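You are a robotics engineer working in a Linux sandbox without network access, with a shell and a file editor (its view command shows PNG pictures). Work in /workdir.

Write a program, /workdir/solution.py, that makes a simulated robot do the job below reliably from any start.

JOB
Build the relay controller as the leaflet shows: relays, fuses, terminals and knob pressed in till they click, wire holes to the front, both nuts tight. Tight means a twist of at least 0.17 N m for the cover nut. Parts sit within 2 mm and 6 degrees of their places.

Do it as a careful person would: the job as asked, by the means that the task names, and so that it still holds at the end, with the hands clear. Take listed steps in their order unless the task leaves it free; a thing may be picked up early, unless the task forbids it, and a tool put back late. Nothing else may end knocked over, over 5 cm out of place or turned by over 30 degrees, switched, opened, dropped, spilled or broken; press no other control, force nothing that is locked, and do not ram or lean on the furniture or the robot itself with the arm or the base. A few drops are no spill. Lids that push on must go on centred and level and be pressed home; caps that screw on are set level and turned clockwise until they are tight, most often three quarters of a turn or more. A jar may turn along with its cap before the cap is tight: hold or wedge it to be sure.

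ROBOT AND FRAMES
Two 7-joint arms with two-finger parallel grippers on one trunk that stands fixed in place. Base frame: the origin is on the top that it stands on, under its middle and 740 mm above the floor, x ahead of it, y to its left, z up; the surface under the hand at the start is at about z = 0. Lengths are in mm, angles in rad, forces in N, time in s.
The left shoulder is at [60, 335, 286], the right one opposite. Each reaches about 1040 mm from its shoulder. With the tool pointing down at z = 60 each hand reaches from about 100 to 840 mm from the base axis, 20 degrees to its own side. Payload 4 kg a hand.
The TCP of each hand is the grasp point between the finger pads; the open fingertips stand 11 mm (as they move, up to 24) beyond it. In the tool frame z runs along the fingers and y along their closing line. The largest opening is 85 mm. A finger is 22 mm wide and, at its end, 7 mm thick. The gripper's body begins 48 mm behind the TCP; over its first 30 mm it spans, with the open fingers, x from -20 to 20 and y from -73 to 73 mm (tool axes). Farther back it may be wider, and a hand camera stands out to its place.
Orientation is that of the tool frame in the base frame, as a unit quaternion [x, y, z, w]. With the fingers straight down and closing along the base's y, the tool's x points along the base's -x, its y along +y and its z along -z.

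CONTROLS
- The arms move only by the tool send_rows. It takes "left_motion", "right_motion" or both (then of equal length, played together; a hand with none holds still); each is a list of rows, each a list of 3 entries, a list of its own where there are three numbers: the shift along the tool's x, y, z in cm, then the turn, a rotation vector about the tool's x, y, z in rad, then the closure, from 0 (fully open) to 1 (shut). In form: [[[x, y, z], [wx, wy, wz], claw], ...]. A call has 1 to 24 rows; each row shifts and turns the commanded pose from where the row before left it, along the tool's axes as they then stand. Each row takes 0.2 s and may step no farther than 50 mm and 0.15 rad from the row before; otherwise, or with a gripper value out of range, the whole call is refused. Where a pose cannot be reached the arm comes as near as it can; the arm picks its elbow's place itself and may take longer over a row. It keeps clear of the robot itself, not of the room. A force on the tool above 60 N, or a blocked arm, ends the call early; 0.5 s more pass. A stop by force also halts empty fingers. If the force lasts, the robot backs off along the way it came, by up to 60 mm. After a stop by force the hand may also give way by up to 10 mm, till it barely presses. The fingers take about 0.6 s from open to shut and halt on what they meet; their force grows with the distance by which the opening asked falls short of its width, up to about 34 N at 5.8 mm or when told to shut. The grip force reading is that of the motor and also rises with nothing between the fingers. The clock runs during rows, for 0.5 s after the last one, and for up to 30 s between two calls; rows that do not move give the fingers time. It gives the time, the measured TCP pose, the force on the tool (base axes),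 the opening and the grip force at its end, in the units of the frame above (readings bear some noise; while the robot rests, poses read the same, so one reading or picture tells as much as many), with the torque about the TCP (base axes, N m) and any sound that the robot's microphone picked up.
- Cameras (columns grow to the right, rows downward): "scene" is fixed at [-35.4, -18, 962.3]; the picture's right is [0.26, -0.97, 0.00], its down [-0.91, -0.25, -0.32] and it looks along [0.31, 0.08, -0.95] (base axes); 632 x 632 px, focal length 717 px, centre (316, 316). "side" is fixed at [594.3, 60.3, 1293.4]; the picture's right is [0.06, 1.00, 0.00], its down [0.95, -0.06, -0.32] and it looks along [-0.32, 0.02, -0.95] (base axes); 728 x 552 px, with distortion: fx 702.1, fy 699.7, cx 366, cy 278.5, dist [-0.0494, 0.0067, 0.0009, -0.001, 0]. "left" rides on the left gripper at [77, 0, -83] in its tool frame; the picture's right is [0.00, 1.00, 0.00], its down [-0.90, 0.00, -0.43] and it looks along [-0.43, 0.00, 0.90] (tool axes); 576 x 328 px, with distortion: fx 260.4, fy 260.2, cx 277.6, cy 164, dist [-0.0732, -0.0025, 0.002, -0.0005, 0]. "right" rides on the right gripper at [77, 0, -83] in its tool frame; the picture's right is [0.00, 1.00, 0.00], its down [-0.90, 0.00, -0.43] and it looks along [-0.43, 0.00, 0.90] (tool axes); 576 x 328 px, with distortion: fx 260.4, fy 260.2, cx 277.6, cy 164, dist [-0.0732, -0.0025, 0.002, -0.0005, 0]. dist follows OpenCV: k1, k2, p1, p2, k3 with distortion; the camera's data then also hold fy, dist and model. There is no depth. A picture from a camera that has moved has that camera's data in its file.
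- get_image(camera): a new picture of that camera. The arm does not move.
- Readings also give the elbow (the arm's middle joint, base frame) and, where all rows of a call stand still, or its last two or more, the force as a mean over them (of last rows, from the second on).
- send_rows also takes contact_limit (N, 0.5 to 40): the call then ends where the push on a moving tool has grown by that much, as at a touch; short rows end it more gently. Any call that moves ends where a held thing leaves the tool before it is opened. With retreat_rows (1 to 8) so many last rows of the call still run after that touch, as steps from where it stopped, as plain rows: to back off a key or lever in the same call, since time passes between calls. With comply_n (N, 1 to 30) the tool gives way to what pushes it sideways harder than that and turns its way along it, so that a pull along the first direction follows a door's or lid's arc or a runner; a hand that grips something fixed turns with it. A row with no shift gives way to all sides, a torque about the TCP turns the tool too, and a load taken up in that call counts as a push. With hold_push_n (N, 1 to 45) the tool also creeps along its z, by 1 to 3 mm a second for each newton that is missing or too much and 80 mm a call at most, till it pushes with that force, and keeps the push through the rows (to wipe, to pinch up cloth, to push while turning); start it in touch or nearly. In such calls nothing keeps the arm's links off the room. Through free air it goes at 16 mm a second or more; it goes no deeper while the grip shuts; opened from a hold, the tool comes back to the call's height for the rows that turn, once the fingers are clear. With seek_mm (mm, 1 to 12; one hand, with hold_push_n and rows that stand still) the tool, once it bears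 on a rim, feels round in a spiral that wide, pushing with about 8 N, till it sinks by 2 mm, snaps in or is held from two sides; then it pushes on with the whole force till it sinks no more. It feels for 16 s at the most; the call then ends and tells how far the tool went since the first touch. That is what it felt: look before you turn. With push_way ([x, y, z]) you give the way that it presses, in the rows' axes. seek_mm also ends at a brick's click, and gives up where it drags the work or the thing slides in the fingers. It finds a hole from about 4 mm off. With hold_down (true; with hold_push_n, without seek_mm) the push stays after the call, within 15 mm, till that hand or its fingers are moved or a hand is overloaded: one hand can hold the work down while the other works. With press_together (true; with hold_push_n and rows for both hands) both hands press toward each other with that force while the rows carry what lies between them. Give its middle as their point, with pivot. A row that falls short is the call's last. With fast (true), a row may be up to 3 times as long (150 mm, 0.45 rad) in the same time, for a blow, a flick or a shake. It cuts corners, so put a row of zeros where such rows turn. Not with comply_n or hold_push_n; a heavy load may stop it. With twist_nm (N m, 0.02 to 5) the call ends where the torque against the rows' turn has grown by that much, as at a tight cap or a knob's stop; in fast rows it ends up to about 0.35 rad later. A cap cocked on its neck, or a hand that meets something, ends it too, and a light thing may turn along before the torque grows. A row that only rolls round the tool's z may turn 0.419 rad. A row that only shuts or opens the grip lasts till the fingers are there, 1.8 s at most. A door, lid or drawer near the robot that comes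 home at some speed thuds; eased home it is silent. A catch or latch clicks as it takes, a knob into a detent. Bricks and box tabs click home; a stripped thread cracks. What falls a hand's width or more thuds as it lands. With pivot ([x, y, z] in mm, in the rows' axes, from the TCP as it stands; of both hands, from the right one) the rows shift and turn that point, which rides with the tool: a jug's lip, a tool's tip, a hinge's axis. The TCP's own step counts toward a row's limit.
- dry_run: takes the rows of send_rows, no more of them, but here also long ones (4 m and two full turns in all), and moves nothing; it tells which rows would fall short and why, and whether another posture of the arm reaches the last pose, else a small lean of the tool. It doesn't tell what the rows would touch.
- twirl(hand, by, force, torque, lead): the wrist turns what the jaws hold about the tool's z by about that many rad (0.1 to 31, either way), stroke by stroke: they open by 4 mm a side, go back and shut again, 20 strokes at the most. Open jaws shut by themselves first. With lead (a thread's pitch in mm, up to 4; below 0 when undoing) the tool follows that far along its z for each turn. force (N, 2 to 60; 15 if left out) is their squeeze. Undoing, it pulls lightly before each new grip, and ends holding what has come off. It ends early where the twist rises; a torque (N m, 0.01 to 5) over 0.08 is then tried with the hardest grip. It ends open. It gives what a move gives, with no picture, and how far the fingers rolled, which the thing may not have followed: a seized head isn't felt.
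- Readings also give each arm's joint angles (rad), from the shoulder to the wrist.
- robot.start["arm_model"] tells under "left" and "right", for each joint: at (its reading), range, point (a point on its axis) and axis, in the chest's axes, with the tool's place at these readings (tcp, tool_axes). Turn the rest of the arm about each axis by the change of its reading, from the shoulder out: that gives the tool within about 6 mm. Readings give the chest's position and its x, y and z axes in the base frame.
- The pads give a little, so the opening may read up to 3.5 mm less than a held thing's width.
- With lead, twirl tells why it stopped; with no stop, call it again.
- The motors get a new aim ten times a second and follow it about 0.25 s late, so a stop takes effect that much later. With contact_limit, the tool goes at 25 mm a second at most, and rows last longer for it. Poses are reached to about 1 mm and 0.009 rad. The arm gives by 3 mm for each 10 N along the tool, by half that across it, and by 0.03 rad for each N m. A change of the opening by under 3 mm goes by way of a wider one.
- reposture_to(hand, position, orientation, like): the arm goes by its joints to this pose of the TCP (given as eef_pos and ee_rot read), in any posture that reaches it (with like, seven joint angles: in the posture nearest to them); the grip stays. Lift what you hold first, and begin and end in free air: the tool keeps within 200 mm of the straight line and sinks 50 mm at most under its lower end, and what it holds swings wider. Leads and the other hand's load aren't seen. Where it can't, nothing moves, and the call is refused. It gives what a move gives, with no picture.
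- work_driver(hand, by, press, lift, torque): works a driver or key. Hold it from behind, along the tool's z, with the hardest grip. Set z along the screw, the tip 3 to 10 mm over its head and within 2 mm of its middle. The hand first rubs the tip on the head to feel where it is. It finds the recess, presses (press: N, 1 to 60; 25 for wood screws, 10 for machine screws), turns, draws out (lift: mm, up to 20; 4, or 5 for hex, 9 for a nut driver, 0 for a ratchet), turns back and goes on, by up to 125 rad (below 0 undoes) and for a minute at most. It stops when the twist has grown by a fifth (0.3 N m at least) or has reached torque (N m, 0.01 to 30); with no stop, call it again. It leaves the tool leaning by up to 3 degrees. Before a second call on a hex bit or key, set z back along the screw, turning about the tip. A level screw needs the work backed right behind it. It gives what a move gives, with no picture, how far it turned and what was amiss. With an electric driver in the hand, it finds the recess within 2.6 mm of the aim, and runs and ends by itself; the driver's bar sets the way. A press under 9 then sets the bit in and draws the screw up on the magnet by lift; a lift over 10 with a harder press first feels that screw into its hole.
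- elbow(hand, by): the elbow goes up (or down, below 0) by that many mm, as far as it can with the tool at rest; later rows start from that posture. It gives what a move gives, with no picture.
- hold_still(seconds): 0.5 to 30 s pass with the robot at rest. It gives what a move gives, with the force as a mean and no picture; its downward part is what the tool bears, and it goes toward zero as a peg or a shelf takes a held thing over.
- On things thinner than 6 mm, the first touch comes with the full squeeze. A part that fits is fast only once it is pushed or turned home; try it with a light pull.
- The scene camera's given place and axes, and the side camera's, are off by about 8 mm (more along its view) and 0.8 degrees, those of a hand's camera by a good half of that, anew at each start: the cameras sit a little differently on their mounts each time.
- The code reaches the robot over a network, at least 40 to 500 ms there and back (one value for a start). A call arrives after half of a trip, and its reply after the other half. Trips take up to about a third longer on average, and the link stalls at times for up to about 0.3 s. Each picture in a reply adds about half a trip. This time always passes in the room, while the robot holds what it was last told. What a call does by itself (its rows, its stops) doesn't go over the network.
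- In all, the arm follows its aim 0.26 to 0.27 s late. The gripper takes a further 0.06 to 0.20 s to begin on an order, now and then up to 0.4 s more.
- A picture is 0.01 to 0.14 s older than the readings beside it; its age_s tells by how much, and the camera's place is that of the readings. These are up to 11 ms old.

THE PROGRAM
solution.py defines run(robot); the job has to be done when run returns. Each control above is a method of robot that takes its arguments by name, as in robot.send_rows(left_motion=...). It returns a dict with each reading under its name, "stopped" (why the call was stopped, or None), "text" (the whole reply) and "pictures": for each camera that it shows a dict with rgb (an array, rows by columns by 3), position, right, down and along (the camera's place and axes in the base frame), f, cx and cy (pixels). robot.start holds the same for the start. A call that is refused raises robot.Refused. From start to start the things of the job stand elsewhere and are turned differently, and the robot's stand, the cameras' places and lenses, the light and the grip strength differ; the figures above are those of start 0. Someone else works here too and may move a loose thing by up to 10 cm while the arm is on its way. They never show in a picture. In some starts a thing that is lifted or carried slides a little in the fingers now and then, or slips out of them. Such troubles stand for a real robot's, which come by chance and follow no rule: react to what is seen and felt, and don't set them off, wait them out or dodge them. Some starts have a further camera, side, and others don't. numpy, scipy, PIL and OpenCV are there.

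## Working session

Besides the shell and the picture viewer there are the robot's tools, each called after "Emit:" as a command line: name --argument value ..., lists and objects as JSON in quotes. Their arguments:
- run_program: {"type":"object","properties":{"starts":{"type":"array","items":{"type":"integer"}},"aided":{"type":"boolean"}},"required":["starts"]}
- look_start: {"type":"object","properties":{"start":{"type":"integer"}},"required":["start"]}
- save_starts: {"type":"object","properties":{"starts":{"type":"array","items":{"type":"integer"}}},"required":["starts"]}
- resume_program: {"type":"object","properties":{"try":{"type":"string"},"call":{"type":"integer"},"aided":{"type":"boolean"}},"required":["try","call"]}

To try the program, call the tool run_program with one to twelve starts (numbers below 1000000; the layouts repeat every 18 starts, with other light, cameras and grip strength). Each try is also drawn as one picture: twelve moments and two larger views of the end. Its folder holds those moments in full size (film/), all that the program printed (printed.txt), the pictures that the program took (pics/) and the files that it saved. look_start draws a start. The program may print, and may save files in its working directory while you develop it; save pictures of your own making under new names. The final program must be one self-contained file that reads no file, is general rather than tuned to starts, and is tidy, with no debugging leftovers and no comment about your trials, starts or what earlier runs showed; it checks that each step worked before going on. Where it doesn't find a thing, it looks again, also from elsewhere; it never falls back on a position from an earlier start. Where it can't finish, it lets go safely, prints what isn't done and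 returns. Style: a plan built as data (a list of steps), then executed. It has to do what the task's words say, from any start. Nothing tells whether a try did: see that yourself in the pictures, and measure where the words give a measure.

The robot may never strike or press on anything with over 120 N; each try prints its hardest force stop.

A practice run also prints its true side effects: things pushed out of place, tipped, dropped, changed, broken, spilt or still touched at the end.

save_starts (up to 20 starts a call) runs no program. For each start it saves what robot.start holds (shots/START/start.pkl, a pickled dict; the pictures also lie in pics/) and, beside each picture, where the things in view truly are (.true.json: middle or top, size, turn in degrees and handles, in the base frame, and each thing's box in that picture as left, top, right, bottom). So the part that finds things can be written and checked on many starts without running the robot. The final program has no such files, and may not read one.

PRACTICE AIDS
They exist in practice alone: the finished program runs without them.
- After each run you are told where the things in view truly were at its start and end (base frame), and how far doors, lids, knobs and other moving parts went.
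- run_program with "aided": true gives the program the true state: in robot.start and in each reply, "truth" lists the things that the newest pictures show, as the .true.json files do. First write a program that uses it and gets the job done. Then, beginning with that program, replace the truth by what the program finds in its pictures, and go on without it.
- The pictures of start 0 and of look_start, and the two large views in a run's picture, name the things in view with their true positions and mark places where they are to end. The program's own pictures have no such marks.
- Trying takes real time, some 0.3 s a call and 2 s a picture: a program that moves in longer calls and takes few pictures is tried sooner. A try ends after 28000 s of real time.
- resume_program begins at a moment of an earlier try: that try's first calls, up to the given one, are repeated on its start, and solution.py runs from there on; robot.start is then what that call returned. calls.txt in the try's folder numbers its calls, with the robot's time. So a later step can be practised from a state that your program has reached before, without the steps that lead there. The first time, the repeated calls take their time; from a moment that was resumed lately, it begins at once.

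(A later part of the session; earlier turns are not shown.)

```bash
cd /workdir && python3 summ.py 019 spacer 600; python3 summ.py 016 spacer 300
```

```text
72 s0 F0.74 | r  L0 w12 0.57 a-0.80 K0.95 (-0.5 0.2 0.4) C0.47
72 s1 F0.67 | l  L0 w12 0.44 a-0.32 K0.87 (0.2 -0.0 1.3) C0.53
72 s2 F0.72 | r  L0 w12 0.45 a-0.58 K0.85 (1.0 0.3 -0.2) C0.46
72 s3 F0.69 F0.67 F0.69 F0.63 F0.70 F0.62 !! cannot be reached K0.84 F0.64 F0.65 | r via L58 w12 0.55 a-0.57 F0.62 | r  L32 w12 0.49 a0.85 K0.78 (-0.2 0.5 19.4) P8s (0.5 -1.5 4.8) C0.43
73 s0 F0.78 | r  L0 w12 0.46 a-0.07 K0.94 (-0.9 -0.1 -0.1) C0.51
73 s1 F0.70 | r  L0 w12 0.44 a-0.91 K0.80 (-1.0 -0.6 0.6) C0.45
73 s2 F0.65 | l  L10 w12 0.51 a-0.43 K0.80 (0.2 -0.1 1.0) C0.47
73 s3 F0.67 | r  L0 w12 0.42 a-0.42 K0.83 (-1.0 -0.1 1.8) C0.35 C0.38
74 s0 F0.76 | r  L0 w12 0.41 a-0.92 K0.92 (-0.3 0.1 -0.5) C0.41
74 s1 F0.75 | r  L0 w12 0.43 a-0.51 K0.85 (0.2 0.1 0.3) C0.54
74 s2 F0.66 DROP !! has slipped out of the fing K0.83 F0.52 | r  L51 w12 0.68 a0.03 K0.95 (-0.4 0.2 17.5) P8s (-0.8 -0.2 6.2) C0.68
74 s3 F0.64 | r via L90 w12 0.40 a0.25 F0.58 | r  L32 w12 0.63 a0.44 K0.89 (-0.3 -0.1 6.0) C0.40
76 s0 F0.71 | r  L0 w12 0.62 a-0.85 K0.84 (1.3 1.0 18.6) P8s (-0.8 0.6 0.2) C0.58
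76 s1 F0.64 | l  L0 w12 0.36 a-0.08 K0.84 (-0.1 0.1 -0.1) C0.46
76 s2 F0.73 | r  L0 w12 0.49 a-0.07 K0.85 (0.6 0.3 9.9) !! has slipped out of the fing K0.43 K0.70 K0.80 F0.66 | r  L0 w12 0.46 a-0.15 K0.83 (0.1 0.3 11.4) C0.29 C0.42
76 s3 !! no spacer is in sight K0.72 K0.75 !! no spacer is in sight K0.66 K0.72 !! no spacer is in sight K0.70 K0.66 !! no spacer is in sight K0.67 K0.74 !! no spacer is in sight K0.69 !! is no longer where it was K0.65 K0.77 !! no spacer is in sight K0.69 K0.76 !! no spacer is in sight
77 s0 F0.71 | l  L0 w12 0.56 a-0.34 K0.87 (-0.0 -0.2 -0.2) C0.59
77 s1 F0.62 | l  L0 w12 0.45 a-0.33 K0.87 (0.3 -0.1 0.9) C0.43
77 s2 F0.73 | r  L0 w12 0.49 a-0.42 K0.83 (0.4 -0.0 2.3) C0.46
77 s3 F0.75 DROP THUD !! has slipped out of the fing K0.83 F0.76 | r  L0 w12 0.38 a-0.12 K0.81 (0.5 -0.3 0.5) C0.46
78 s0 F0.80 | r  L0 w12 0.62 a-0.03 K0.88 (-0.7 0.2 0.0) C0.51
78 s1 F0.68 | r  L0 w12 0.50 a-0.02 K0.79 (0.9 -0.0 -0.1) C0.47
78 s2 !! is no longer where it was K0.87 F0.63 | l  L0 w12 0.57 a-0.39 K0.89 (0.4 0.4 1.0) C0.62
78 s3 F0.52 | r  L32 w12 0.54 a0.35 K0.90 (-0.3 -0.3 3.6) C0.43
79 s0 F0.77 | r  L0 w12 0.64 a-0.64 K0.88 (0.0 0.3 16.7) P8s (6.2 -8.8 -1.3) C0.24 C0.24 C0.13 C0.20 !! is not seen in its place K0.82 K0.85 F0.78 | r  L0 w12 0.61 a0.07 K0.86 (-0.5 0.4 12.0) P8s (-0.7 -1.0 11.9) C0.29 C0.30 C0.33 C0.29 !! is not seen in its place K0.84 K0.85 F0.41a !! is no longer where it was K0.84 K0.84 F0.66 | l  L0 w12 0.38 a-0.24 K0.90 (0.4 -0.2 23.2) P8s (-2.2 0.5 20.6) P8s (-2.3 0.8 19.7) | l  L0 w12 0.35 a-1.93 K0.90 (0.9 -0.0 20.1) P8s (0.0 -0.7 19.9) P8s (-0.8 -0.3 19.5) | l  L0 w12 0.36 a-2.13 K0.90 (0.5 0.1 19.9) P8s (-4.1 1.0 19.7) P8s (-5.5 -3.2 19.9) !! does no
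83 s0 F0.70 | l  L0 w12 0.54 a0.18 K0.86 (0.4 0.4 0.6) C0.62
83 s1 F0.65 | l  L10 w12 0.42 a-0.37 K0.86 (0.5 0.8 18.4) P8s (-1.2 -0.1 0.3) C0.33 C0.47
83 s2 F0.75 | r  L0 w12 0.53 a-0.44 K0.92 (-0.1 0.0 0.4) C0.47
83 s3 F0.67 | l  L10 w12 0.53 a-0.86 K0.80 (-0.1 -0.2 0.4) C0.43
85 s0 F0.72 DROP !! has slipped out of the fing K0.87 F0.69 | l  L0 w12 0.63 a-0.44 K0.90 (0.6 -0.3 -0.2) C0.61
85 s1 F0.72 | l  L0 w12 0.44 a-0.32 K0.87 (-0.2 0.6 1.2) C0.47
85 s2 F0.68 | l  L10 w12 0.62 a-0.30 K0.87 (0.9 0.0 0.7) C0.50
85 s3 F0.70 | r  L0 w12 0.55 a0.22 K0.81 (-0.1 0.4 1.2) C0.50
88 s0 F0.77 | r  L0 w12 0.43 a-0.47 K0.90 (-0.1 -0.1 17.1) P8s (3.6 -7.6 -1.4) C0.26 C0.29 C0.29 C0.28 !! is not seen in its place K0.73 F0.64 | l  L10 w12 0.64 a-0.49 K0.87 (0.5 -0.5 11.3) C0.36
88 s1 F0.71 | r  L0 w12 0.46 a-0.01 K0.79 (0.3 0.1 1.3) C0.51
88 s2 F0.56 F0.62 | r via L58 w12 0.39 a-0.17 F0.57 | r  L32 w12 0.63 a0.65 K0.68 (0.3 -1.1 6.0) C0.55
88 s3 !! is no longer where it was K0.69 K0.79 !! no spacer is in sight K0.66 K0.82 !! no spacer is in sight K0.70 K0.79 !! no spacer is in sight K0.66 K0.81 !! no spacer is in sight K0.70 K0.80 !! no spacer is in sight K0.67 K0.82 !! no spacer is in sight K0.67 K0.80 !! no spacer is in sight
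54 s0 F0.65 | l  L0 w12 0.58 a1.00 K0.88 (0.5 -0.3 0.3) C0.65
54 s1 F0.73 | r  L0 w12 0.62 a0.13 K0.87 (-0.5 -0.5 -0.6) C0.48
54 s2 F0.74 | r  L0 w12 0.44 a0.47 K0.83 (0.6 -0.1 0.6) C0.45
54 s3 F0.54 F0.65 F0.55 | l via L90 w12 0.32 a0.12 F0.61 | r  L45 w12 0.48 a7.62 K0.70 (0.3 0.1 20.5) P8s (1.8 0.2 13.9) P8s (-2.6 -1.4 13.5) !! cannot be fitted the way it | r  L45 w12 0.37 a9.67 K0.78 F0.68 F0.61 | r  L45 w12 0.39 a0.10 K0.76 (-0.1 -0.3 6.8) C0.29
55 s0 F0.78 | r  L0 w12 0.45 a0.34 K0.92 (0.0 0.9 18.1) P8s (-0.4 -1.0 -1.1) C0.45
55 s1 F0.76 | r  L0 w12 0.43 a0.52 K0.87 (-0.6 -0.5 -0.2) C0.46
55 s2 F0.59 | l  L10 w12 0.46 a0.84 K0.79 (0.4 0.3 18.9) P8s (-0.9 -0.5 0.3) C0.39
55 s3 F0.73 | r  L0 w12 0.35 a0.25 K0.81 (-0.2 0.4 0.8) C0.44
57 s0 F0.70 | l  L0 w12 0.51 a0.19 K0.87 (-0.3 0.3 0.7) C0.44
57 s1 F0.64 | l  L0 w12 0.34 a0.36 K0.82 (-0.3 -0.1 6.4) C0.34
57 s2 F0.69 | l  L0 w12 0.36 a0.17 K0.89 (0.1 -0.2 0.0) C0.42
57 s3 F0.67 | r  L10 w12 0.47 a0.51 K0.82 (-0.2 -0.1 -0.0) C0.33
58 s0 F0.75 | r  L0 w12 0.54 a0.46 K0.94 (0.0 -0.2 -0.4) C0.43
58 s1 F0.68 | r  L0 w12 0.32 a0.26 K0.82 (-0.4 0.2 -0.3) C0.45
58 s2 F0.66 | l  L10 w12 0.44 a0.71 K0.79 (0.7 0.1 18.4) P8s (-0.6 -1.3 0.5) C0.37
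58 s3 F0.72 | r  L0 w12 0.36 a6.68 K0.79 (0.4 -0.2 0.5) C0.41
59 s0 !! is no longer where it was K0.83 F0.63 | l  L0 w12 0.58 a0.27 K0.90 (0.6 -0.1 0.2) C0.50
59 s1 F0.66 | l  L0 w12 0.38 a0.81 K0.80 (-0.5 0.2 0.2) C0.35
59 s2 F0.64 | l  L0 w12 0.41 a0.17 K0.90 (0.6 -2.0 19.2) P8s (0.9 -0.2 0.3) C0.54
59 s3 F0.75 | r  L0 w12 0.33 a0.67 K0.82 (-0.5 -0.1 0.8) C0.41
65 s0 F0.75 | l  L0 w12 0.51 a0.13 K0.94 (-0.3 -0.8 1.4) C0.49
65 s1 F0.75 | l  L0 w12 0.44 a0.41 K0.87 (-0.5 0.2 0.1) C0.43
65 s2 F0.75 | l  L0 w12 0.34 a0.17 K0.88 (-0.2 -0.7 0.3) C0.43
65 s3 F0.75 | r  L0 w12 0.41 a0.16 K0.83 (-0.2 -0.4 1.3) C0.41
66 s0 F0.77 | r  L0 w12 0.52 a0.48 K0.81 (-0.1 0.5 0.7) C0.55
66 s1 F0.74 | r  L10 w12 0.36 a0.26 K0.72 (0.1 0.1 -0.5) C0.57
66 s2 F0.76 | r  L10 w12 0.33 a0.67 K0.95 (-0.3 -0.0 0.3) C0.42
66 s3 F0.73 | r  L10 w12 0.07 a0.45 K0.90 (-0.8 0.8 0.4) C0.52
67 s0 F0.73 | l  L0 w12 0.54 a0.52 K0.88 (-0.1 -0.2 1.1) C0.49
67 s1 F0.74 | l  L0 w12 0.37 a0.43 K0.85 (-0.4 0.3 1.1) C0.43
67 s2 F0.66 | r  L20 w12 0.28 a0.11 K0.66 (0.8 -0.0 1.9) C0.40
67 s3 F0.75 | r  L10 w12 0.32 a0.25 K0.86 (-0.6 0.2 -0.7) C0.42
68 s0
69 s0 F0.79 | r  L0 w12 0.51 a0.51 K0.74 (0.7 0.6 18.5) P8s (-0.8 -0.9 -0.1) C0.59
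69 s1 F0.70 | l  L0 w12 0.43 a0.11 K0.87 (-0.3 0.5 1.3) C0.41
69 s2 F0.66 F0.64 | l  L20 w12 0.46 a0.71 K0.81 (-0.6 -0.9 13.3) P8s (0.1 -0.7 0.7) C0.40
69 s3 F0.74 | l  L0 w12 0.39 a6.16 K0.80 (0.2 0.7 1.3) C0.41
70 s0 F0.79 | r  L0 w12 0.36 a0.08 K0.82 (-0.3 0.0 17.2) P8s (-1.4 -0.8 0.3) C0.42
70 s1 F0.65 | l  L0 w12 0.27 a0.78 K0.93 (-0.3 -0.6 18.7) P8s (1.7 -1.2 0.8) C0.39
70 s2 F0.76 | r  L0 w12 0.39 a0.35 K0.81 (0.7 0.4 0.4) C0.35
70 s3 !! no spacer is in sight K0.64 F0.65 | r via L90 w12 0.54 a0.54 F0.46 | r  L32 w12 0.43 a0.07 K0.76 (1.2 -0.3 11.0) C0.43
71 s0 F0.69 | l  L0 w12 0.56 a0.17 K0.89 (0.0 -0.1 0.6) C0.51
71 s1 F0.71 | l  L0 w12 0.33 a0.49 K0.87 (-0.1 1.8 18.4) P8s (0.2 0.1 0.2) C0.42
71 s2 F0.64 | l  L0 w12 0.44 a5.74 K0.89 (0.3 0.1 0.3) C0.37
71 s3 F0.74 F0.73 | r  L10 w12 0.56 a0.16 K0.81 (0.3 -0.8 8.4) C0.57
```

```bash
cd /workdir && ls runs | tail -15; ls runs/019_start79; awk '/===== 0 /,/===== 1 /' runs/019_start79/log.txt | grep -v '^seen' | cut -c1-330 | sed -n '45,110p'
```

```text
016_start69
016_start70
016_start71
017_start0
017_start5
019_start72
019_start73
019_start74
019_start76
019_start77
019_start78
019_start79
019_start83
019_start85
019_start88
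calls.txt
film
film.png
log.txt
pics
pics.pkl
printed.txt
solution.py
   #37 l PIC 16
   #38 l t96 n15 (347.1 135.0 121.3 | yaw 120.0 tilt 11.9) F [ 1.  -0.5  0.5] w85.2  
   #39 l PIC 17
   #40 l t100 n14 (361.1 187.9 122.5 | yaw -149.9 tilt 10.0) F [ 1.1 -0.4 -0.1] w85.2  
   #41 l PIC 18
   #42 l t104 n12 (322.7 175.8 128.1 | yaw 149.8 tilt 12.2) F [ 0.2 -0.9  0.2] w85.2  
   #43 l PIC 19
   #44 l t108 n15 (316.2 133.4 121.0 | yaw 70.1 tilt 12.1) F [-0.1  0.  -0.1] w85.2  
   #45 l PIC 20
   #46 l t112 n14 (337.1 170.9 127.6 | yaw -0.2 tilt 11.9) F [-0.8  0.2  0. ] w85.2  
   #47 l PIC 21
calibrated left 6 (329.87 170.20 15.80 | yaw -0.2 tilt 0.0) 0.888480691972468 [1.86 3.67 3.51] [ 0.07 -0.26  0.75] [-0.72 -0.26 -0.13]
slab (250.99996948242188, 679.9998779296875) (340.45 170.33 8.00 | yaw -0.1 tilt 0.0) 0.6692957880324051
slab (190.0, 181.0) (349.91 -44.35 14.00 | yaw 179.8 tilt 0.0) 0.9418000993666087
carry True right 2.36 (-0.0 0.0 27.0 | yaw 0.0 tilt 0.0) w12 c1.06 at (449.3 -148.7 35.0 | yaw -60.0 tilt 0.0) to (366.0 222.1 42.8 | yaw -60.2 tilt 0.0)
   #48 l t146 n15 (329.7 600.2 299.4 | yaw 90.1 tilt 0.2) F [ 0.1  0.6 -0.3] w85.2  
   #49 r t150 n15 (450.2 -146.9 90.8 | yaw 0.2 tilt 0.4) F [ 0.3 -0.5  0.2] w85.1  
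   #50 r PIC 22
   #51 r t154 n10 (449.1 -148.9 68.9 | yaw -60.1 tilt 0.3) F [-0.6  0.4 -0.9] w85.1  
   #52 r PIC 23
found spacer 0.77 (448.99 -148.45 8.00 | yaw 0.0 tilt 0.0) moved [-0.3   0.23 -0.  ] 
carry True right 2.36 (-0.0 0.0 27.0 | yaw 0.0 tilt 0.0) w12 c1.06 at (449.0 -148.4 35.0 | yaw -60.0 tilt 0.0) to (366.0 222.1 42.8 | yaw -60.2 tilt 0.0)
   #53 r t156 n1 (449.6 -149.5 68.2 | yaw -60.1 tilt 0.3) F [ 1.2 -0.2 -0.6] w22.6  
   #54 r t157 n2 (449.7 -149.6 50.9 | yaw -60.1 tilt 0.3) F [-0.9  0.  -0.2] w22.6 cl=8 
   #55 r t158 n1 (449.2 -148.0 50.8 | yaw -60.1 tilt 0.4) F [0.2 0.7 0.4] w22.6  
   #56 r t160 n4 (448.8 -149.1 34.0 | yaw -60.1 tilt 0.3) F [ 0.5 -0.6 -0.5] w22.6 cl=6 
   #57 r t162 n1 (449.0 -149.1 33.9 | yaw -60.1 tilt 0.3) F [ 1.3  0.7 -0.8] w12.7  
   #58 r t163 n4 (450.2 -149.1 59.2 | yaw -60.1 tilt 0.3) F [ 1.  -0.4  0.1] w12.7  
   #59 r t168 n14 (364.3 222.0 122.9 | yaw -60.1 tilt 0.2) F [ 0.5  0.6 -0.1] w12.7  
   #60 r PIC 24
load spacer 0.64 swung 0.61 1.2  slide [-0.43  0.1  -0.49] across -0.64 along -0.14 turn [ 0.36  0.17 -0.  ]
controller (329.67 170.70 15.80 | yaw -0.3 tilt 0.0) 0.88
   #61 r t169 n1 (365.3 222.4 123.3 | yaw -60.2 tilt 0.4) F [ 0.2  0.1 -0.4] w12.7  
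   #62 r t172 n6 (366.1 222.0 70.0 | yaw -60.2 tilt 0.4) F [ 0.8  0.4 -0.1] w12.7 cl=5 
   #63 r t173 n1 (365.8 222.3 68.9 | yaw -60.2 tilt 0.4) F [-0.3  0.4 -0.5] w12.7  
   #64 r t174 n1 (367.0 221.7 68.5 | yaw -60.2 tilt 0.4) F [-0.7  0.3  0.3] w12.7  
   #65 r t175 n1 (366.1 220.9 68.8 | yaw -60.2 tilt 0.4) F [ 0.9  0.  -0.7] w12.7  
   #66 r t176 n1 (366.2 222.5 68.5 | yaw -60.1 tilt 0.3) F [ 0.8 -0.1 -0.1] w12.7  
   #67 r t178 n7 (366.3 222.3 58.4 | yaw -60.3 tilt 0.4) F [ 0.1 -0.8  0.1] w12.7 cl=4 stopped in row 5 (right hand): TOUCH
  short of the seat by [ 0.03  0.34 16.7 ] turned [0.07 0.35 0.07]
   #68 r t189 n5 (372.5 213.1 40.2 | yaw -60.3 tilt 0.4) F [-0.1 -1.3  9.2] w12.3 push=8 seek_mm=4 the right tool went since the first touch: [6.4, -9.3, -0.7]
   #69 r t190 n1 (372.5 213.2 40.4 | yaw -60.3 tilt 0.4) F [0.5 0.2 0.3] w12.3 cl=4 stopped in row 1 (right hand): TOUCH
  short of the seat by [ 6.23 -8.76 -1.3 ] turned [0.41 0.03 0.07]
   #70 r t192 n1 (372.3 213.1 40.1 | yaw -60.3 tilt 0.4) F [-1.7 -1.2  1.2] w18.5  
   #71 r t193 n4 (371.0 212.1 80.5 | yaw -60.3 tilt 0.4) F [0.4 0.9 0.2] w19.0  
      truth spacer [372.0, 214.0, 22.0] 159.0 0
   #72 r PIC 25
confirm spacer 0.24
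   #73 r t196 n5 (342.6 206.8 89.6 | yaw -60.0 tilt 22.1) F [0.1 0.  0.3] w19.0  
   #74 r PIC 26
   #75 r t200 n14 (364.4 221.3 95.8 | yaw -120.5 tilt 0.2) F [-0.3 -0.2 -0.7] w19.0  
   #76 r PIC 27
   #77 r t205 n17 (367.4 221.9 97.9 | yaw -0.3 tilt 0.3) F [-0.1 -0.3  0.4] w19.0  
   #78 r PIC 28
confirm spacer 0.24
confirm spacer 0.13
confirm spacer 0.20
TROUBLE spacer the spacer is not seen in its place
   #79 r t212 n24 (331.3 -598.5 302.0 | yaw -90.2 tilt 0.1) F [ 0.6 -0.2 -0.8] w19.0  
   #80 r t214 n1 (330.8 -599.3 302.2 | yaw -90.2 tilt 0.1) F [-0.3 -0.5  1. ] w19.0  
   #81 l t217 n9 (309.4 342.8 290.0 | yaw 90.1 tilt 11.8) F [ 0.   0.5 -0.3] w85.2  
   #82 l PIC 29
   #83 l t220 n7 (477.8 333.2 288.3 | yaw 90.1 tilt 11.9) F [0.1 0.2 0. ] w85.2  
   #84 l PIC 30
   #85 l t223 n8 (478.2 104.1 292.3 | yaw 89.8 tilt 12.2) F [-0.2 -0.8  0.2] w85.2  
   #86 l PIC 31
```

```bash
cd /workdir && awk '/===== 2 /,/===== 3 /' runs/019_start76/log.txt | grep -v '^seen' | cut -c1-330 | head -100
```

```text
===== 2 spacer (-36, 62, 0.0)
carry True right 2.38 (-7.0 0.0 27.0 | yaw 0.0 tilt 0.0) w12 c1.34 at (454.7 -130.5 35.0 | yaw 180.0 tilt 0.0) to (300.5 132.0 42.8 | yaw -179.9 tilt 0.0)
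   #89 l t209 n19 (326.8 601.0 300.2 | yaw 89.9 tilt 0.0) F [-0.9 -0.4 -1. ] w18.5  
   #90 r t214 n17 (446.6 -99.2 82.3 | yaw 179.9 tilt 22.1) F [ 0.6  0.1 -0.4] w84.7  
   #91 r PIC 30
   #92 r t216 n5 (455.8 -132.2 69.9 | yaw -179.8 tilt 0.3) F [-0.3  0.1 -0.3] w84.7  
   #93 r PIC 31
found spacer 0.73 (450.87 -129.32 8.00 | yaw -0.0 tilt 0.0) moved [3.17 1.15 0.  ] 
carry True right 2.38 (-7.0 0.0 27.0 | yaw 0.0 tilt 0.0) w12 c1.34 at (457.9 -129.3 35.0 | yaw 180.0 tilt 0.0) to (300.5 132.0 42.8 | yaw -179.9 tilt 0.0)
   #94 r t218 n1 (458.6 -129.1 70.4 | yaw 179.7 tilt 0.3) F [-0.1  0.4 -0.4] w22.0  
   #95 r t220 n2 (457.4 -128.6 51.6 | yaw 179.7 tilt 0.3) F [-0.1  0.4  0.1] w22.0 cl=8 
   #96 r t221 n5 (457.7 -128.5 34.3 | yaw 179.7 tilt 0.3) F [-0.2 -0.9  0.3] w22.0 cl=6 
   #97 r t222 n1 (457.6 -128.5 34.1 | yaw 179.7 tilt 0.3) F [-0.3  0.3  0.7] w12.8  
   #98 r t224 n4 (457.6 -127.5 58.3 | yaw 179.7 tilt 0.2) F [ 0.4 -0.2 -0.1] w12.8  
   #99 r t227 n12 (298.9 131.5 124.9 | yaw -179.8 tilt 0.2) F [-0.6  0.6  0.4] w12.8  
   #100 r PIC 32
load spacer 0.49 swung 0.49 -0.2  slide [ 0.89  0.03 -1.2 ] across -0.07 along -1.49 turn [ 0.03  0.01 -0.  ]
controller (328.96 69.40 15.80 | yaw -0.7 tilt 0.0) 0.85
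   #101 r t229 n1 (299.1 131.3 125.1 | yaw 179.7 tilt 0.1) F [ 0.7  0.9 -0.3] w12.8  
   #102 r t232 n6 (298.6 129.7 68.9 | yaw 179.7 tilt 0.1) F [ 0.1  0.  -0.6] w12.8 cl=5 
   #103 r t232 n1 (300.1 131.3 69.1 | yaw 179.7 tilt 0.1) F [0.  0.1 0.2] w12.8  
   #104 r t233 n1 (300.6 132.1 69.3 | yaw 179.7 tilt 0.1) F [0. 0. 1.] w12.8  
   #105 r t235 n7 (301.0 132.0 51.8 | yaw 179.7 tilt 0.3) F [2.  2.1 1.6] w4.4 cl=4 stopped in row 7 (right hand): TOUCH
  short of the seat by [0.62 0.26 9.89] turned [ 0.23 -0.12  0.34]
TROUBLE spacer the spacer has slipped out of the fingers
   #106 r t237 n24 (300.7 113.3 125.0 | yaw -178.3 tilt 0.6) F [ 0.2  0.3 -0.3] w0.0  stopped in row 5 (right hand): the held thing left the tool
   #107 r t243 n21 (335.0 -599.9 300.3 | yaw -89.8 tilt 0.2) F [-0.8  0.6  0. ] w0.0  
   #108 l t246 n10 (479.8 330.5 290.9 | yaw 90.0 tilt 11.9) F [-0.1  0.6 -0.7] w18.5  
      truth spacer [359.0, 30.0, 22.0] -178.0 0
      truth spacer [358.0, 134.0, 22.0] -120.0 0
      truth spacer [286.0, 143.0, 22.0] -91.0 0
   #109 l PIC 33
   #110 l t248 n8 (478.7 105.2 289.2 | yaw 90.0 tilt 11.7) F [ 0.7 -0.1  0.1] w18.5  
   #111 l PIC 34
   #112 l t250 n7 (308.8 26.1 291.3 | yaw 90.2 tilt 12.6) F [-0.5  0.6 -0.1] w18.5  
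   #113 l PIC 35
   #114 l t253 n8 (399.3 212.9 289.8 | yaw 89.8 tilt 11.8) F [-0.9 -0.2 -0.1] w18.5  
   #115 l PIC 36
   #116 l t257 n12 (329.9 599.4 301.9 | yaw 89.8 tilt 0.2) F [ 0.6 -0.1  0.3] w18.5  
   #117 r t260 n10 (307.6 -316.7 289.4 | yaw -89.7 tilt 12.2) F [-0.3  0.7 -0.1] w0.0  
   #118 r PIC 37
   #119 r t262 n7 (478.5 -307.4 288.7 | yaw -90.2 tilt 11.8) F [0.7 0.4 0.5] w0.0  
   #120 r PIC 38
   #121 r t265 n8 (479.3 -75.0 290.7 | yaw -90.1 tilt 11.8) F [0.3 0.9 0.5] w0.0  
   #122 r PIC 39
   #123 r t267 n7 (309.1 3.0 290.9 | yaw -89.8 tilt 12.3) F [ 0.4 -0.3  0.4] w0.0  
   #124 r PIC 40
   #125 r t270 n8 (399.6 -186.8 287.8 | yaw -90.2 tilt 12.0) F [ 0.6  0.6 -0.2] w0.0  
   #126 r PIC 41
controller (322.49 77.72 15.80 | yaw 0.7 tilt 0.0) 0.43
controller (322.37 81.74 15.80 | yaw 0.4 tilt 0.0) 0.70
   #127 r t281 n13 (330.0 -598.4 301.9 | yaw -90.0 tilt 0.1) F [ 0.3  0.8 -0.5] w0.0  
   #128 l t285 n16 (338.1 90.1 109.2 | yaw 40.0 tilt 13.7) F [ 0.  -0.4  1. ] w18.5  
   #129 l PIC 42
   #130 l t289 n15 (335.5 56.4 109.4 | yaw 120.0 tilt 11.8) F [ 0.5 -0.2  0.3] w18.5  
   #131 l PIC 43
   #132 l t293 n14 (344.0 95.8 110.2 | yaw -149.9 tilt 9.8) F [-0.2 -0.4  0.1] w18.5  
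   #133 l PIC 44
   #134 l t296 n12 (312.9 87.6 114.0 | yaw 149.9 tilt 12.0) F [-0.4 -0.6 -0.7] w18.5  
   #135 l PIC 45
   #136 l t300 n15 (311.9 54.6 108.3 | yaw 70.1 tilt 12.1) F [ 0.4  0.1 -0.3] w18.5  
   #137 l PIC 46
   #138 l t304 n14 (334.9 81.1 114.5 | yaw 0.0 tilt 12.0) F [-0.4  1.  -0.7] w18.5  
   #139 l PIC 47
controller (322.26 81.48 15.79 | yaw 0.7 tilt 0.0) 0.80
in place spacer 6 None
carry True right 1.96 (-0.0 0.0 27.0 | yaw 0.0 tilt 0.0) w12 c1.06 at (600.2 -184.3 27.0 | yaw -150.0 tilt 0.0) to (285.5 143.1 42.8 | yaw -149.3 tilt 0.0)
   #140 l t314 n16 (330.6 597.8 300.0 | yaw 89.9 tilt 0.1) F [ 0.   0.3 -0.1] w18.5  
   #141 r t320 n18 (613.4 -210.9 77.1 | yaw -149.8 tilt 22.1) F [-0.8  0.3 -0.4] w85.2  
   #142 r PIC 48
   #143 r t322 n5 (600.0 -184.3 61.5 | yaw -149.9 tilt 0.2) F [-0.5  0.   0.8] w85.2  
   #144 r PIC 49
found spacer 0.66 (601.37 -181.92 -0.00 | yaw -0.0 tilt 0.0) moved [ 1.13  2.42 -0.  ] 
carry True right 1.96 (-0.0 0.0 27.0 | yaw 0.0 tilt 0.0) w12 c1.06 at (601.4 -181.9 27.0 | yaw -150.0 tilt 0.0) to (285.5 143.1 42.8 | yaw -149.3 tilt 0.0)
   #145 r t324 n1 (601.9 -181.1 61.6 | yaw -150.5 tilt 0.3) F [ 0.8  0.9 -0.1] w21.6  
   #146 r t326 n2 (600.4 -181.3 42.0 | yaw -150.5 tilt 0.3) F [-0.2  0.2  0.5] w21.6 cl=8 
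   #147 r t326 n1 (601.9 -181.7 43.3 | yaw -150.5 tilt 0.3) F [-0.7  0.   0.1] w21.6  
   #148 r t328 n5 (602.5 -182.5 26.1 | yaw -150.5 tilt 0.3) F [-0.1  1.1 -0.2] w21.6 cl=6 
   #149 r t329 n1 (601.6 -181.5 27.2 | yaw -150.5 tilt 0.3) F [-0.1  0.7 -0.2] w21.6  
   #150 r t330 n1 (601.6 -181.6 27.1 | yaw -150.5 tilt 0.3) F [ 0.2  0.9 -0.2] w12.4  
   #151 r t332 n4 (600.6 -182.1 53.2 | yaw -150.5 tilt 0.3) F [-1.   0.2 -0.5] w12.4  
   #152 r t337 n24 (283.6 141.7 145.9 | yaw -149.1 tilt 0.3) F [ 0.6  0.6 -1.2] w12.4  
   #153 r t338 n1 (284.7 142.0 125.0 | yaw -149.1 tilt 0.3) F [1.1 0.5 0. ] w12.4  
   #154 r PIC 50
load spacer 0.46 swung 0.47 -2.8  slide [ 0.    0.06 -0.26] across -0.15 along -0.21 turn [ 0.18 -0.23 -0.  ]
controller (321.74 80.71 15.79 | yaw -0.1 tilt 0.0) 0.83
   #155 r t340 n1 (284.8 142.0 125.3 | yaw -149.7 tilt 0.3) F [ 0.4 -0.4  0.3] w12.4  
   #156 r t343 n6 (284.8 142.4 69.7 | yaw -149.7 tilt 0.2) F [-0.4  0.4  0.8] w12.4 cl=5 
   #157 r t343 n1 (285.7 143.1 69.9 | yaw -149.7 tilt 0.3) F [0.  1.2 0. ] w12.4  
   #158 r t345 n7 (286.2 143.2 54.3 | yaw -149.7 tilt 0.3) F [ 0.2 -0.6  0.2] w12.4 cl=4 stopped in row 6 (right hand): TOUCH
  short of the seat by [ 0.14  0.31 11.41] turned [ 0.17 -0.19  0.35]
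   #159 r t346 n1 (286.2 143.2 54.1 | yaw -149.7 tilt 0.3) F [-0.3  1.  -0.5] w18.8  
   #160 r t348 n4 (286.2 141.7 98.5 | yaw -149.7 tilt 0.5) F [-0.6 -0.2  1. ] w18.8  
      truth spacer [286.0, 143.0, 34.0] 31.0 0
   #161 r PIC 51
confirm spacer 0.29
   #162 r t351 n10 (286.4 142.0 95.9 | yaw -89.8 tilt 0.3) F [-0.4 -0.4 -0.7] w18.8  
   #163 r PIC 52
   #164 r t355 n17 (283.0 144.5 97.3 | yaw 150.2 tilt 0.4) F [-0.3  0.1  0.2] w18.8  
   #165 r PIC 53
```

```bash
cd /workdir && python3 summ.py 019 relay 700; python3 summ.py 019 fuse 500;  python3 summ.py 019 terminal 700
```

```text
72 s5 F0.76 | r  L0 w16 0.80 a-0.35 K0.82 (0.4 0.5 15.5) (-0.3 0.3 5.5) P22 SNAP (0.4 0.9 -1.0)
72 s6 F0.75 | r  L0 w16 0.81 a-0.38 K0.78 (0.5 -0.3 15.3) (0.1 -0.7 5.3) P22 SNAP (0.1 -0.3 -1.5)
72 s7 F0.77 | r  L0 w16 0.82 a-0.14 K0.78 (0.1 -0.3 15.1) (-0.2 0.1 5.6) P22 SNAP (0.1 0.1 -0.9)
73 s5 F0.72 DROP THUD !! has slipped out of the fing K0.70 F0.70 | r  L0 w16 0.76 a-0.23 K0.78 (-0.4 -0.3 15.8) (0.4 0.1 5.9) P22 SNAP (0.6 0.5 -1.1)
73 s6 F0.73 | r  L0 w16 0.76 a-0.52 K0.74 (0.1 0.5 15.5) (-0.1 -0.1 5.2) P22 SNAP (0.5 0.2 -1.0)
73 s7 F0.51 | r via L32 w20 0.54 a-3.63 F0.67 | r via L135 w20 0.52 a1.01 F0.62 F0.61 | r  L0 w16 0.71 a-0.05 K0.74 (-0.2 -0.6 15.3) (0.0 -0.7 3.1) P22 (1.0 0.5 2.2) P18s (1.9 -3.8 -0.9) P30 (1.9 -1.6 -2.4) | r  L0 w16 0.71 a-1.48 K0.77 (-0.0 0.1 15.0) (-0.5 -0.5 4.2) P22 (0.4 3.5 1.0) P18s (-0.1 3.5 1.2) P30 (0.7 5.0 0.5) | r  L0 w16 0.58 a0.72 K0.79 (-0.0 0.2 15.3) (1.4 0.7 5.1) P22 (0.9 2.6 0.5) P18s (-0.7 2.6 0.6) P30 (-0.6 4.4 -0.0) !! does not go into its place | r  L0 w16 0.55 SWUNG a-2.28 K0.70 F0.64 | l  L10 w16 0.58 a1.01 K0.73 (0.3 0.4 15.9) (0.1 0.6 -1.0) P22 (0.8 0.5 -1.2) P18s (-0.2 2.3 -1.2) P30 (0.5 1.0 -2.2) | l  L10 w16 0.59 a0.15 K0.73 (0.7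 0.5 14.6) (0.2 -0.1 2.7) P22 (0.
74 s5 F0.76 | r  L0 w16 0.84 a0.08 K0.82 (0.2 -0.2 15.6) (0.0 -0.5 5.8) P22 SNAP (-0.1 -0.3 -1.0)
74 s6 F0.78 | r  L0 w16 0.77 a-0.09 K0.75 (0.1 -0.8 15.9) (0.0 -0.7 5.7) P22 SNAP (0.2 0.0 -1.3)
74 s7 F0.78 | r  L0 w16 0.77 a-0.14 K0.73 (-0.5 0.3 14.7) (0.0 -0.1 5.7) P22 SNAP (0.5 -0.0 -1.1)
77 s5 F0.72 | r  L0 w16 0.84 a-0.04 K0.80 (-0.5 0.6 14.8) (-0.6 -0.3 5.3) P22 SNAP (0.4 -0.0 -1.0)
77 s6 F0.73 | r  L0 w16 0.85 a-0.01 K0.82 (0.6 -0.2 15.2) (-0.2 -0.6 5.4) P22 SNAP (0.6 -0.3 -1.4)
77 s7 F0.73 | r  L0 w16 0.78 a-0.59 K0.77 (-0.3 -0.9 14.8) (-0.7 -0.8 5.2) P22 SNAP (0.4 0.3 -0.9)
78 s5 F0.71 | r  L0 w16 0.87 a0.26 K0.80 (-0.3 0.3 15.0) (-0.4 -0.5 5.6) P22 SNAP (0.5 -0.3 -1.1)
78 s6 F0.70 | r  L0 w16 0.89 a0.29 K0.79 (-0.2 -0.5 15.0) (-0.9 -0.5 5.8) P22 SNAP (0.0 0.1 -0.9)
78 s7 F0.71 | r  L0 w16 0.85 a0.18 K0.81 (0.1 -0.1 14.7) (-1.3 -0.6 5.4) P22 SNAP (0.0 0.3 -1.3)
83 s5 F0.77 | r  L0 w16 0.81 a0.09 K0.81 (0.2 0.2 14.9) (0.0 0.2 6.6) P22 SNAP (0.5 0.9 -0.1)
83 s6 F0.78 | r  L0 w16 0.85 a-0.50 K0.80 (-0.5 0.2 15.3) (-0.4 0.1 5.6) P22 SNAP (0.3 0.3 -1.2)
83 s7 F0.76 | r  L0 w16 0.82 a0.01 K0.80 (0.2 0.3 14.6) (0.4 -0.0 5.8) P22 SNAP (0.4 -0.0 -1.1)
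85 s5 F0.78 | r  L0 w16 0.82 a-0.26 K0.83 (-0.7 -0.6 15.1) (0.0 -0.2 5.8) P22 SNAP (0.5 0.5 -0.8)
85 s6 F0.78 | r  L0 w16 0.84 a0.11 K0.82 (-0.1 0.2 15.1) (-0.3 -0.5 5.2) P22 SNAP (0.2 -0.0 -1.3)
85 s7 F0.81 | l  L0 w16 0.71 a-0.39 K0.76 (0.2 0.2 14.4) (0.4 -0.0 5.5) P22 SNAP (0.7 -0.7 -1.4)
72 s8 F0.72 | l  L0 w9 0.62 a-0.21 K0.82 (-0.3 0.1 15.1) (-0.4 0.1 4.6) P22 SNAP (0.5 -0.5 -1.5)
72 s9 F0.71 | l  L0 w9 0.61 a-0.01 K0.76 (-0.2 -0.1 15.0) (-0.4 0.2 4.5) P22 SNAP (0.4 -0.4 -1.5)
74 s8 F0.69 | r  L0 w9 0.41 a-0.09 K0.67 (-0.8 0.6 14.8) (-0.3 0.1 4.7) P22 SNAP (0.2 -0.0 -1.4)
74 s9 F0.76 | r  L10 w9 0.57 a-0.47 K0.63 (-0.4 -0.7 15.0) (-0.5 -0.1 4.2) P22 SNAP (-0.3 0.1 -1.8)
77 s8 F0.64 | r via L45 w20 0.70 a0.55 F0.59 THUD !! fuse has slipped out of the K0.71 F0.70 | r via L45 w20 0.62 a1.91 F0.57 | r  L32 w20 0.68 a-0.54 K0.65 (0.2 -0.1 15.0) (-0.4 0.3 3.7) P22 SNAP (0.1 0.7 -2.5)
77 s9 F0.84 | l  L0 w9 0.57 a-0.22 K0.71 (-0.5 0.1 14.9) (-0.1 -0.3 4.5) P22 SNAP (0.2 -0.8 -1.7)
78 s8 F0.62 | r  L0 w9 0.60 a-0.29 K0.76 (-0.6 -0.3 15.4) (-0.3 -0.4 5.1) P22 SNAP (0.5 0.3 -1.7)
78 s9 F0.73 | r  L10 w9 0.75 a0.31 K0.77 (-0.5 -0.2 15.8) (-0.3 -0.0 4.8) P22 SNAP (0.1 0.9 -1.6)
83 s8 F0.57 | l  L0 w9 0.53 a0.33 K0.76 (-0.9 0.3 15.0) (-0.8 -0.1 5.1) P22 SNAP (0.4 0.0 -1.6)
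83 s9 F0.69 | l  L0 w9 0.50 a-0.18 K0.66 (-0.3 1.1 14.6) (0.5 0.6 4.7) P22 SNAP (0.7 0.0 -1.6)
85 s8 F0.67 | l  L0 w9 0.60 a0.57 K0.76 (0.1 -0.0 14.9) (-0.5 1.1 5.2) P22 SNAP (0.2 0.4 -1.7)
85 s9 F0.78 | l  L10 w9 0.58 a0.41 K0.71 (0.2 0.4 15.0) (0.2 0.2 5.4) P22 SNAP (0.4 0.0 -1.3)
72 s10 F0.68 | l  L0 w14 0.67 a-0.02 K0.74 (-0.8 0.0 14.4) (-0.9 0.7 5.6) P22 SNAP (-0.3 0.2 -1.4)
72 s11 F0.70 | l  L0 w14 0.64 a-0.09 K0.71 (-0.3 -0.2 14.8) (0.2 0.3 5.5) P22 SNAP (0.3 0.1 -1.1)
72 s12 F0.73 | l  L0 w14 0.58 a-0.39 K0.66 (0.2 -0.0 15.4) (-0.6 0.3 5.9) P22 SNAP (0.2 -0.0 -1.4)
74 s10 F0.72 | r  L10 w14 0.64 a-0.46 K0.68 (0.1 0.3 14.9) (0.1 0.1 5.2) P22 SNAP (0.3 0.2 -1.3)
74 s11 F0.66 | l  L0 w14 0.71 a-0.25 K0.72 (0.3 0.1 14.9) (0.0 -0.3 7.8) P22 SNAP (0.4 -1.0 0.8)
74 s12 F0.64 | r  L10 w14 0.50 a-0.50 K0.60 (0.3 -0.1 15.0) (0.4 -0.2 5.6) P22 SNAP (0.4 -0.1 -1.4)
77 s10 F0.68 | l  L0 w14 0.65 a-0.08 K0.71 (0.2 0.1 14.0) (0.2 -0.0 5.2) P22 SNAP (0.3 -0.3 -1.4)
77 s11 F0.65 DROP !!rminal has slipped out of th K0.67 F0.53 | r via L135 w28 0.64 a0.04 F0.50 | r via L135 w14 0.77 a0.44 F0.57 F0.65 F0.57 F0.65 F0.53 F0.63 !!rminal cannot be reached K0.67 F0.60 | r via L135 w14 0.50 a0.19 F0.63 F0.54 F0.55 F0.55 F0.58 F0.60 !!rminal cannot be reached K0.67 F0.62 F0.65 | l  L39 w14 0.58 a0.16 K0.55 (-0.4 0.8 15.7) (-0.4 0.7 6.2) P22 SNAP (-0.2 -0.1 -1.3)
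77 s12 F0.66 | l  L0 w14 0.52 a-0.08 K0.67 (-0.9 -0.2 15.0) (-0.1 0.0 5.6) P22 SNAP (0.3 -0.1 -1.3)
78 s10 F0.76 | r  L0 w14 0.65 a0.27 K0.73 (0.3 -0.2 14.7) (-0.4 -0.3 5.4) P22 SNAP (-0.0 -0.1 -1.3)
78 s11 F0.66 | l  L0 w14 0.74 a-0.32 K0.72 (0.1 -0.2 15.1) (0.1 -0.1 5.1) P22 SNAP (0.4 -0.9 -1.3)
78 s12 F0.63 | r  L10 w14 0.63 a1.04 K0.70 (-0.3 0.2 14.3) (-0.3 -0.1 6.6) P22 SNAP (0.3 -0.0 0.0)
83 s10 F0.63 | l  L0 w14 0.64 a-0.35 K0.69 (-0.4 0.1 15.2) (-0.1 -0.1 5.7) P22 SNAP (0.3 -0.2 -1.2)
83 s11 F0.62 | l  L0 w14 0.65 a-0.53 K0.65 (0.1 0.4 14.8) (0.1 -0.2 5.4) P22 SNAP (0.1 -0.7 -1.2)
83 s12 F0.66 | l  L0 w14 0.49 a-0.35 K0.61 (0.2 0.2 15.4) (0.1 -0.1 5.6) P22 SNAP (0.4 -0.6 -1.2)
85 s10 F0.65 | l  L0 w14 0.70 a0.12 K0.74 (-0.2 0.0 15.1) (-0.1 0.4 5.1) P22 SNAP (0.6 0.0 -1.5)
85 s11 F0.65 | l  L10 w14 0.73 a0.43 K0.66 (-0.1 0.9 14.7) (0.4 1.0 4.8) P22 SNAP (0.3 0.8 -1.4)
85 s12 F0.72 DROP THUD !!erminal has slipped out of t K0.62 K0.61 !!erminal no supply terminal i K0.60 !!erminal is no longer where i K0.61 K0.59 !!erminal is no longer where i K0.61 K0.66 !!erminal is no longer where i K0.62 K0.60 !!erminal no supply terminal i K0.60 K0.64 !!erminal is no longer where i K0.59 K0.60 !!erminal no supply terminal i
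```

```bash
cd /workdir && python3 summ.py 019 board 900; python3 summ.py 019 cover 700;  python3 summ.py 019 nut 500; python3 summ.py 019 knob 500
```

```text
72 s4 F0.70 | r  L10 w33 0.74 a0.14 K0.86 (-0.5 -0.8 4.9) P9s (0.7 0.2 -0.2)
73 s4 F0.63 | r  L20 w33 0.61 a0.13 K0.74 (0.2 -0.0 -0.3)
74 s4 F0.60 !! cannot be fitted the way it | r  L10 w14 0.75 a0.37 K0.78 F0.60 | r  L0 w19 0.65 a0.05 K0.84 (0.6 0.1 43.8) P9s (0.4 1.1 -0.1)
77 s4 F0.66 !! is free K0.80 F0.67 !! is free K0.82 F0.67 !! is free K0.83 F0.64 !! has slipped out of the fing K0.82 F0.64 | l  L39 w21 0.54 a0.29 K0.74 (0.4 -0.2 44.0) P9s (-0.4 -1.4 -0.5)
78 s4 F0.68 | r  L0 w21 0.72 a0.34 K0.84 (0.9 -0.4 43.7) P9s (0.1 -1.5 -0.7)
83 s4 F0.58 !! cannot be fitted the way it | l  L32 w33 0.57 a-0.07 K0.76 F0.61 F0.67 | r  L20 w33 0.67 a-0.02 K0.78 (0.7 0.5 -0.3)
85 s4 F0.66 !! is free K0.74 F0.67 | l  L0 w33 0.69 a0.26 K0.78 (0.6 -0.1 -0.1)
72 s13 F0.83 | l  L0 w45 0.88 a-0.27 K0.73 (0.5 -1.0 16.3) P9s (0.2 1.6 0.6)
74 s13 F0.84 | l  L0 w45 0.87 a0.18 K0.75 (0.7 0.3 0.9)
77 s13 F0.85 !! has slipped out of the fing K0.65 !! is no longer where it was K0.64 !! is no longer where it was K0.65 !! no cover is in sight K0.64 !! no cover is in sight K0.66 !! no cover is in sight K0.64 !! no cover is in sight K0.62 !! is no longer where it was
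78 s13 F0.84 DROP THUD !! has slipped out of the fing K0.64 F0.84 | l  L0 w45 0.80 SWUNG a2.14 K0.66 (-0.6 -0.6 18.5) P9s (0.4 -0.0 -0.1)
83 s13 F0.80 | l  L0 w45 0.86 a0.06 K0.59 (0.1 0.0 0.7)
72 s14 F0.74 | l  L0 w24 0.72 a0.33 K0.70 (-0.6 0.4 5.8) P5s (-5.3 4.3 4.9) T (-4.9 5.0 2.5) T (-4.2 5.0 5.8) T (-3.5 5.7 2.7) T (-2.9 5.5 6.0) top72.3
72 s15 F0.60 | r  L0 w24 0.68 a0.03 K0.73 (-0.3 0.6 6.0) P5s (-0.4 -0.2 6.2) T (-1.1 0.6 4.9) T (0.0 -0.1 5.4) T (-1.2 -0.0 4.2) T (-0.4 -0.4 4.7) top72.2
74 s14 F0.76 | l  L0 w24 0.75 a0.24 K0.66 (-1.1 0.5 6.1) P5s (-1.3 0.6 5.9) T (-0.7 0.2 3.8) T (-1.8 0.9 7.5) T (-2.6 1.2 5.1) T (-2.4 1.4 4.9) top72.3
74 s15 F0.67 | r  L0 w24 0.67 a-0.16 K0.78 (-0.1 0.7 12.5) P5s (-0.7 0.4 6.2) T (-0.7 -1.0 3.8) T (-0.3 -1.5 5.2) T (-0.8 -1.6 4.0) T (-0.6 -1.6 3.6) top72.3
78 s14 F0.73 | l  L0 w24 0.66 a-0.21 K0.82 (-0.4 0.1 6.1) P5s (-0.4 0.5 5.8) T (-1.0 0.9 3.3) T (-0.6 0.5 5.2) T (-0.6 0.7 3.3) T (-0.8 0.2 4.8) top72.4
78 s15 F0.68 | r  L0 w24 0.66 a-0.01 K0.85 (0.2 -0.5 13.3) P5s (-0.1 0.4 5.7) T (-0.3 -0.4 3.6) T (-0.2 -0.5 5.9) T (-0.2 -0.8 4.1) T (-0.4 -0.8 5.8) top72.3
83 s14 F0.72 | l  L0 w24 0.71 a0.26 K0.64 (0.1 0.1 12.8) P5s (-1.2 1.4 6.2) T (-1.4 1.6 5.2) T (-0.9 1.4 6.2) T (-1.1 1.6 2.9) T (-0.9 1.6 4.8) top72.4
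83 s15 F0.70 | r  L0 w24 0.67 a0.11 K0.77 (0.2 0.1 6.2) P5s (-0.8 -0.8 5.3) T (-0.1 -1.6 3.3) T (-0.8 -1.9 4.7) T (-0.6 -1.8 3.3) T (-1.6 -2.0 4.2) top72.5
72 s16 F0.66 | l  L0 w21 0.44 a-0.10 K0.71 (-0.0 -0.3 17.7) SNAP (0.6 0.2 -0.6)
74 s16 F0.63 | r  L0 w21 0.47 a0.09 K0.67 (-0.5 -0.9 19.1) SNAP (-0.7 -0.7 -0.9)
78 s16 F0.62 | r  L0 w21 0.58 a0.11 K0.68 (0.1 0.3 19.5) (1.1 0.0 10.0) P22 (2.0 1.8 8.1) P18s SNAP (-1.0 0.2 -2.4)
83 s16 F0.64 | l  L0 w21 0.42 a-0.05 K0.67 (0.4 0.3 19.0) SNAP (0.1 0.5 -1.0)
```

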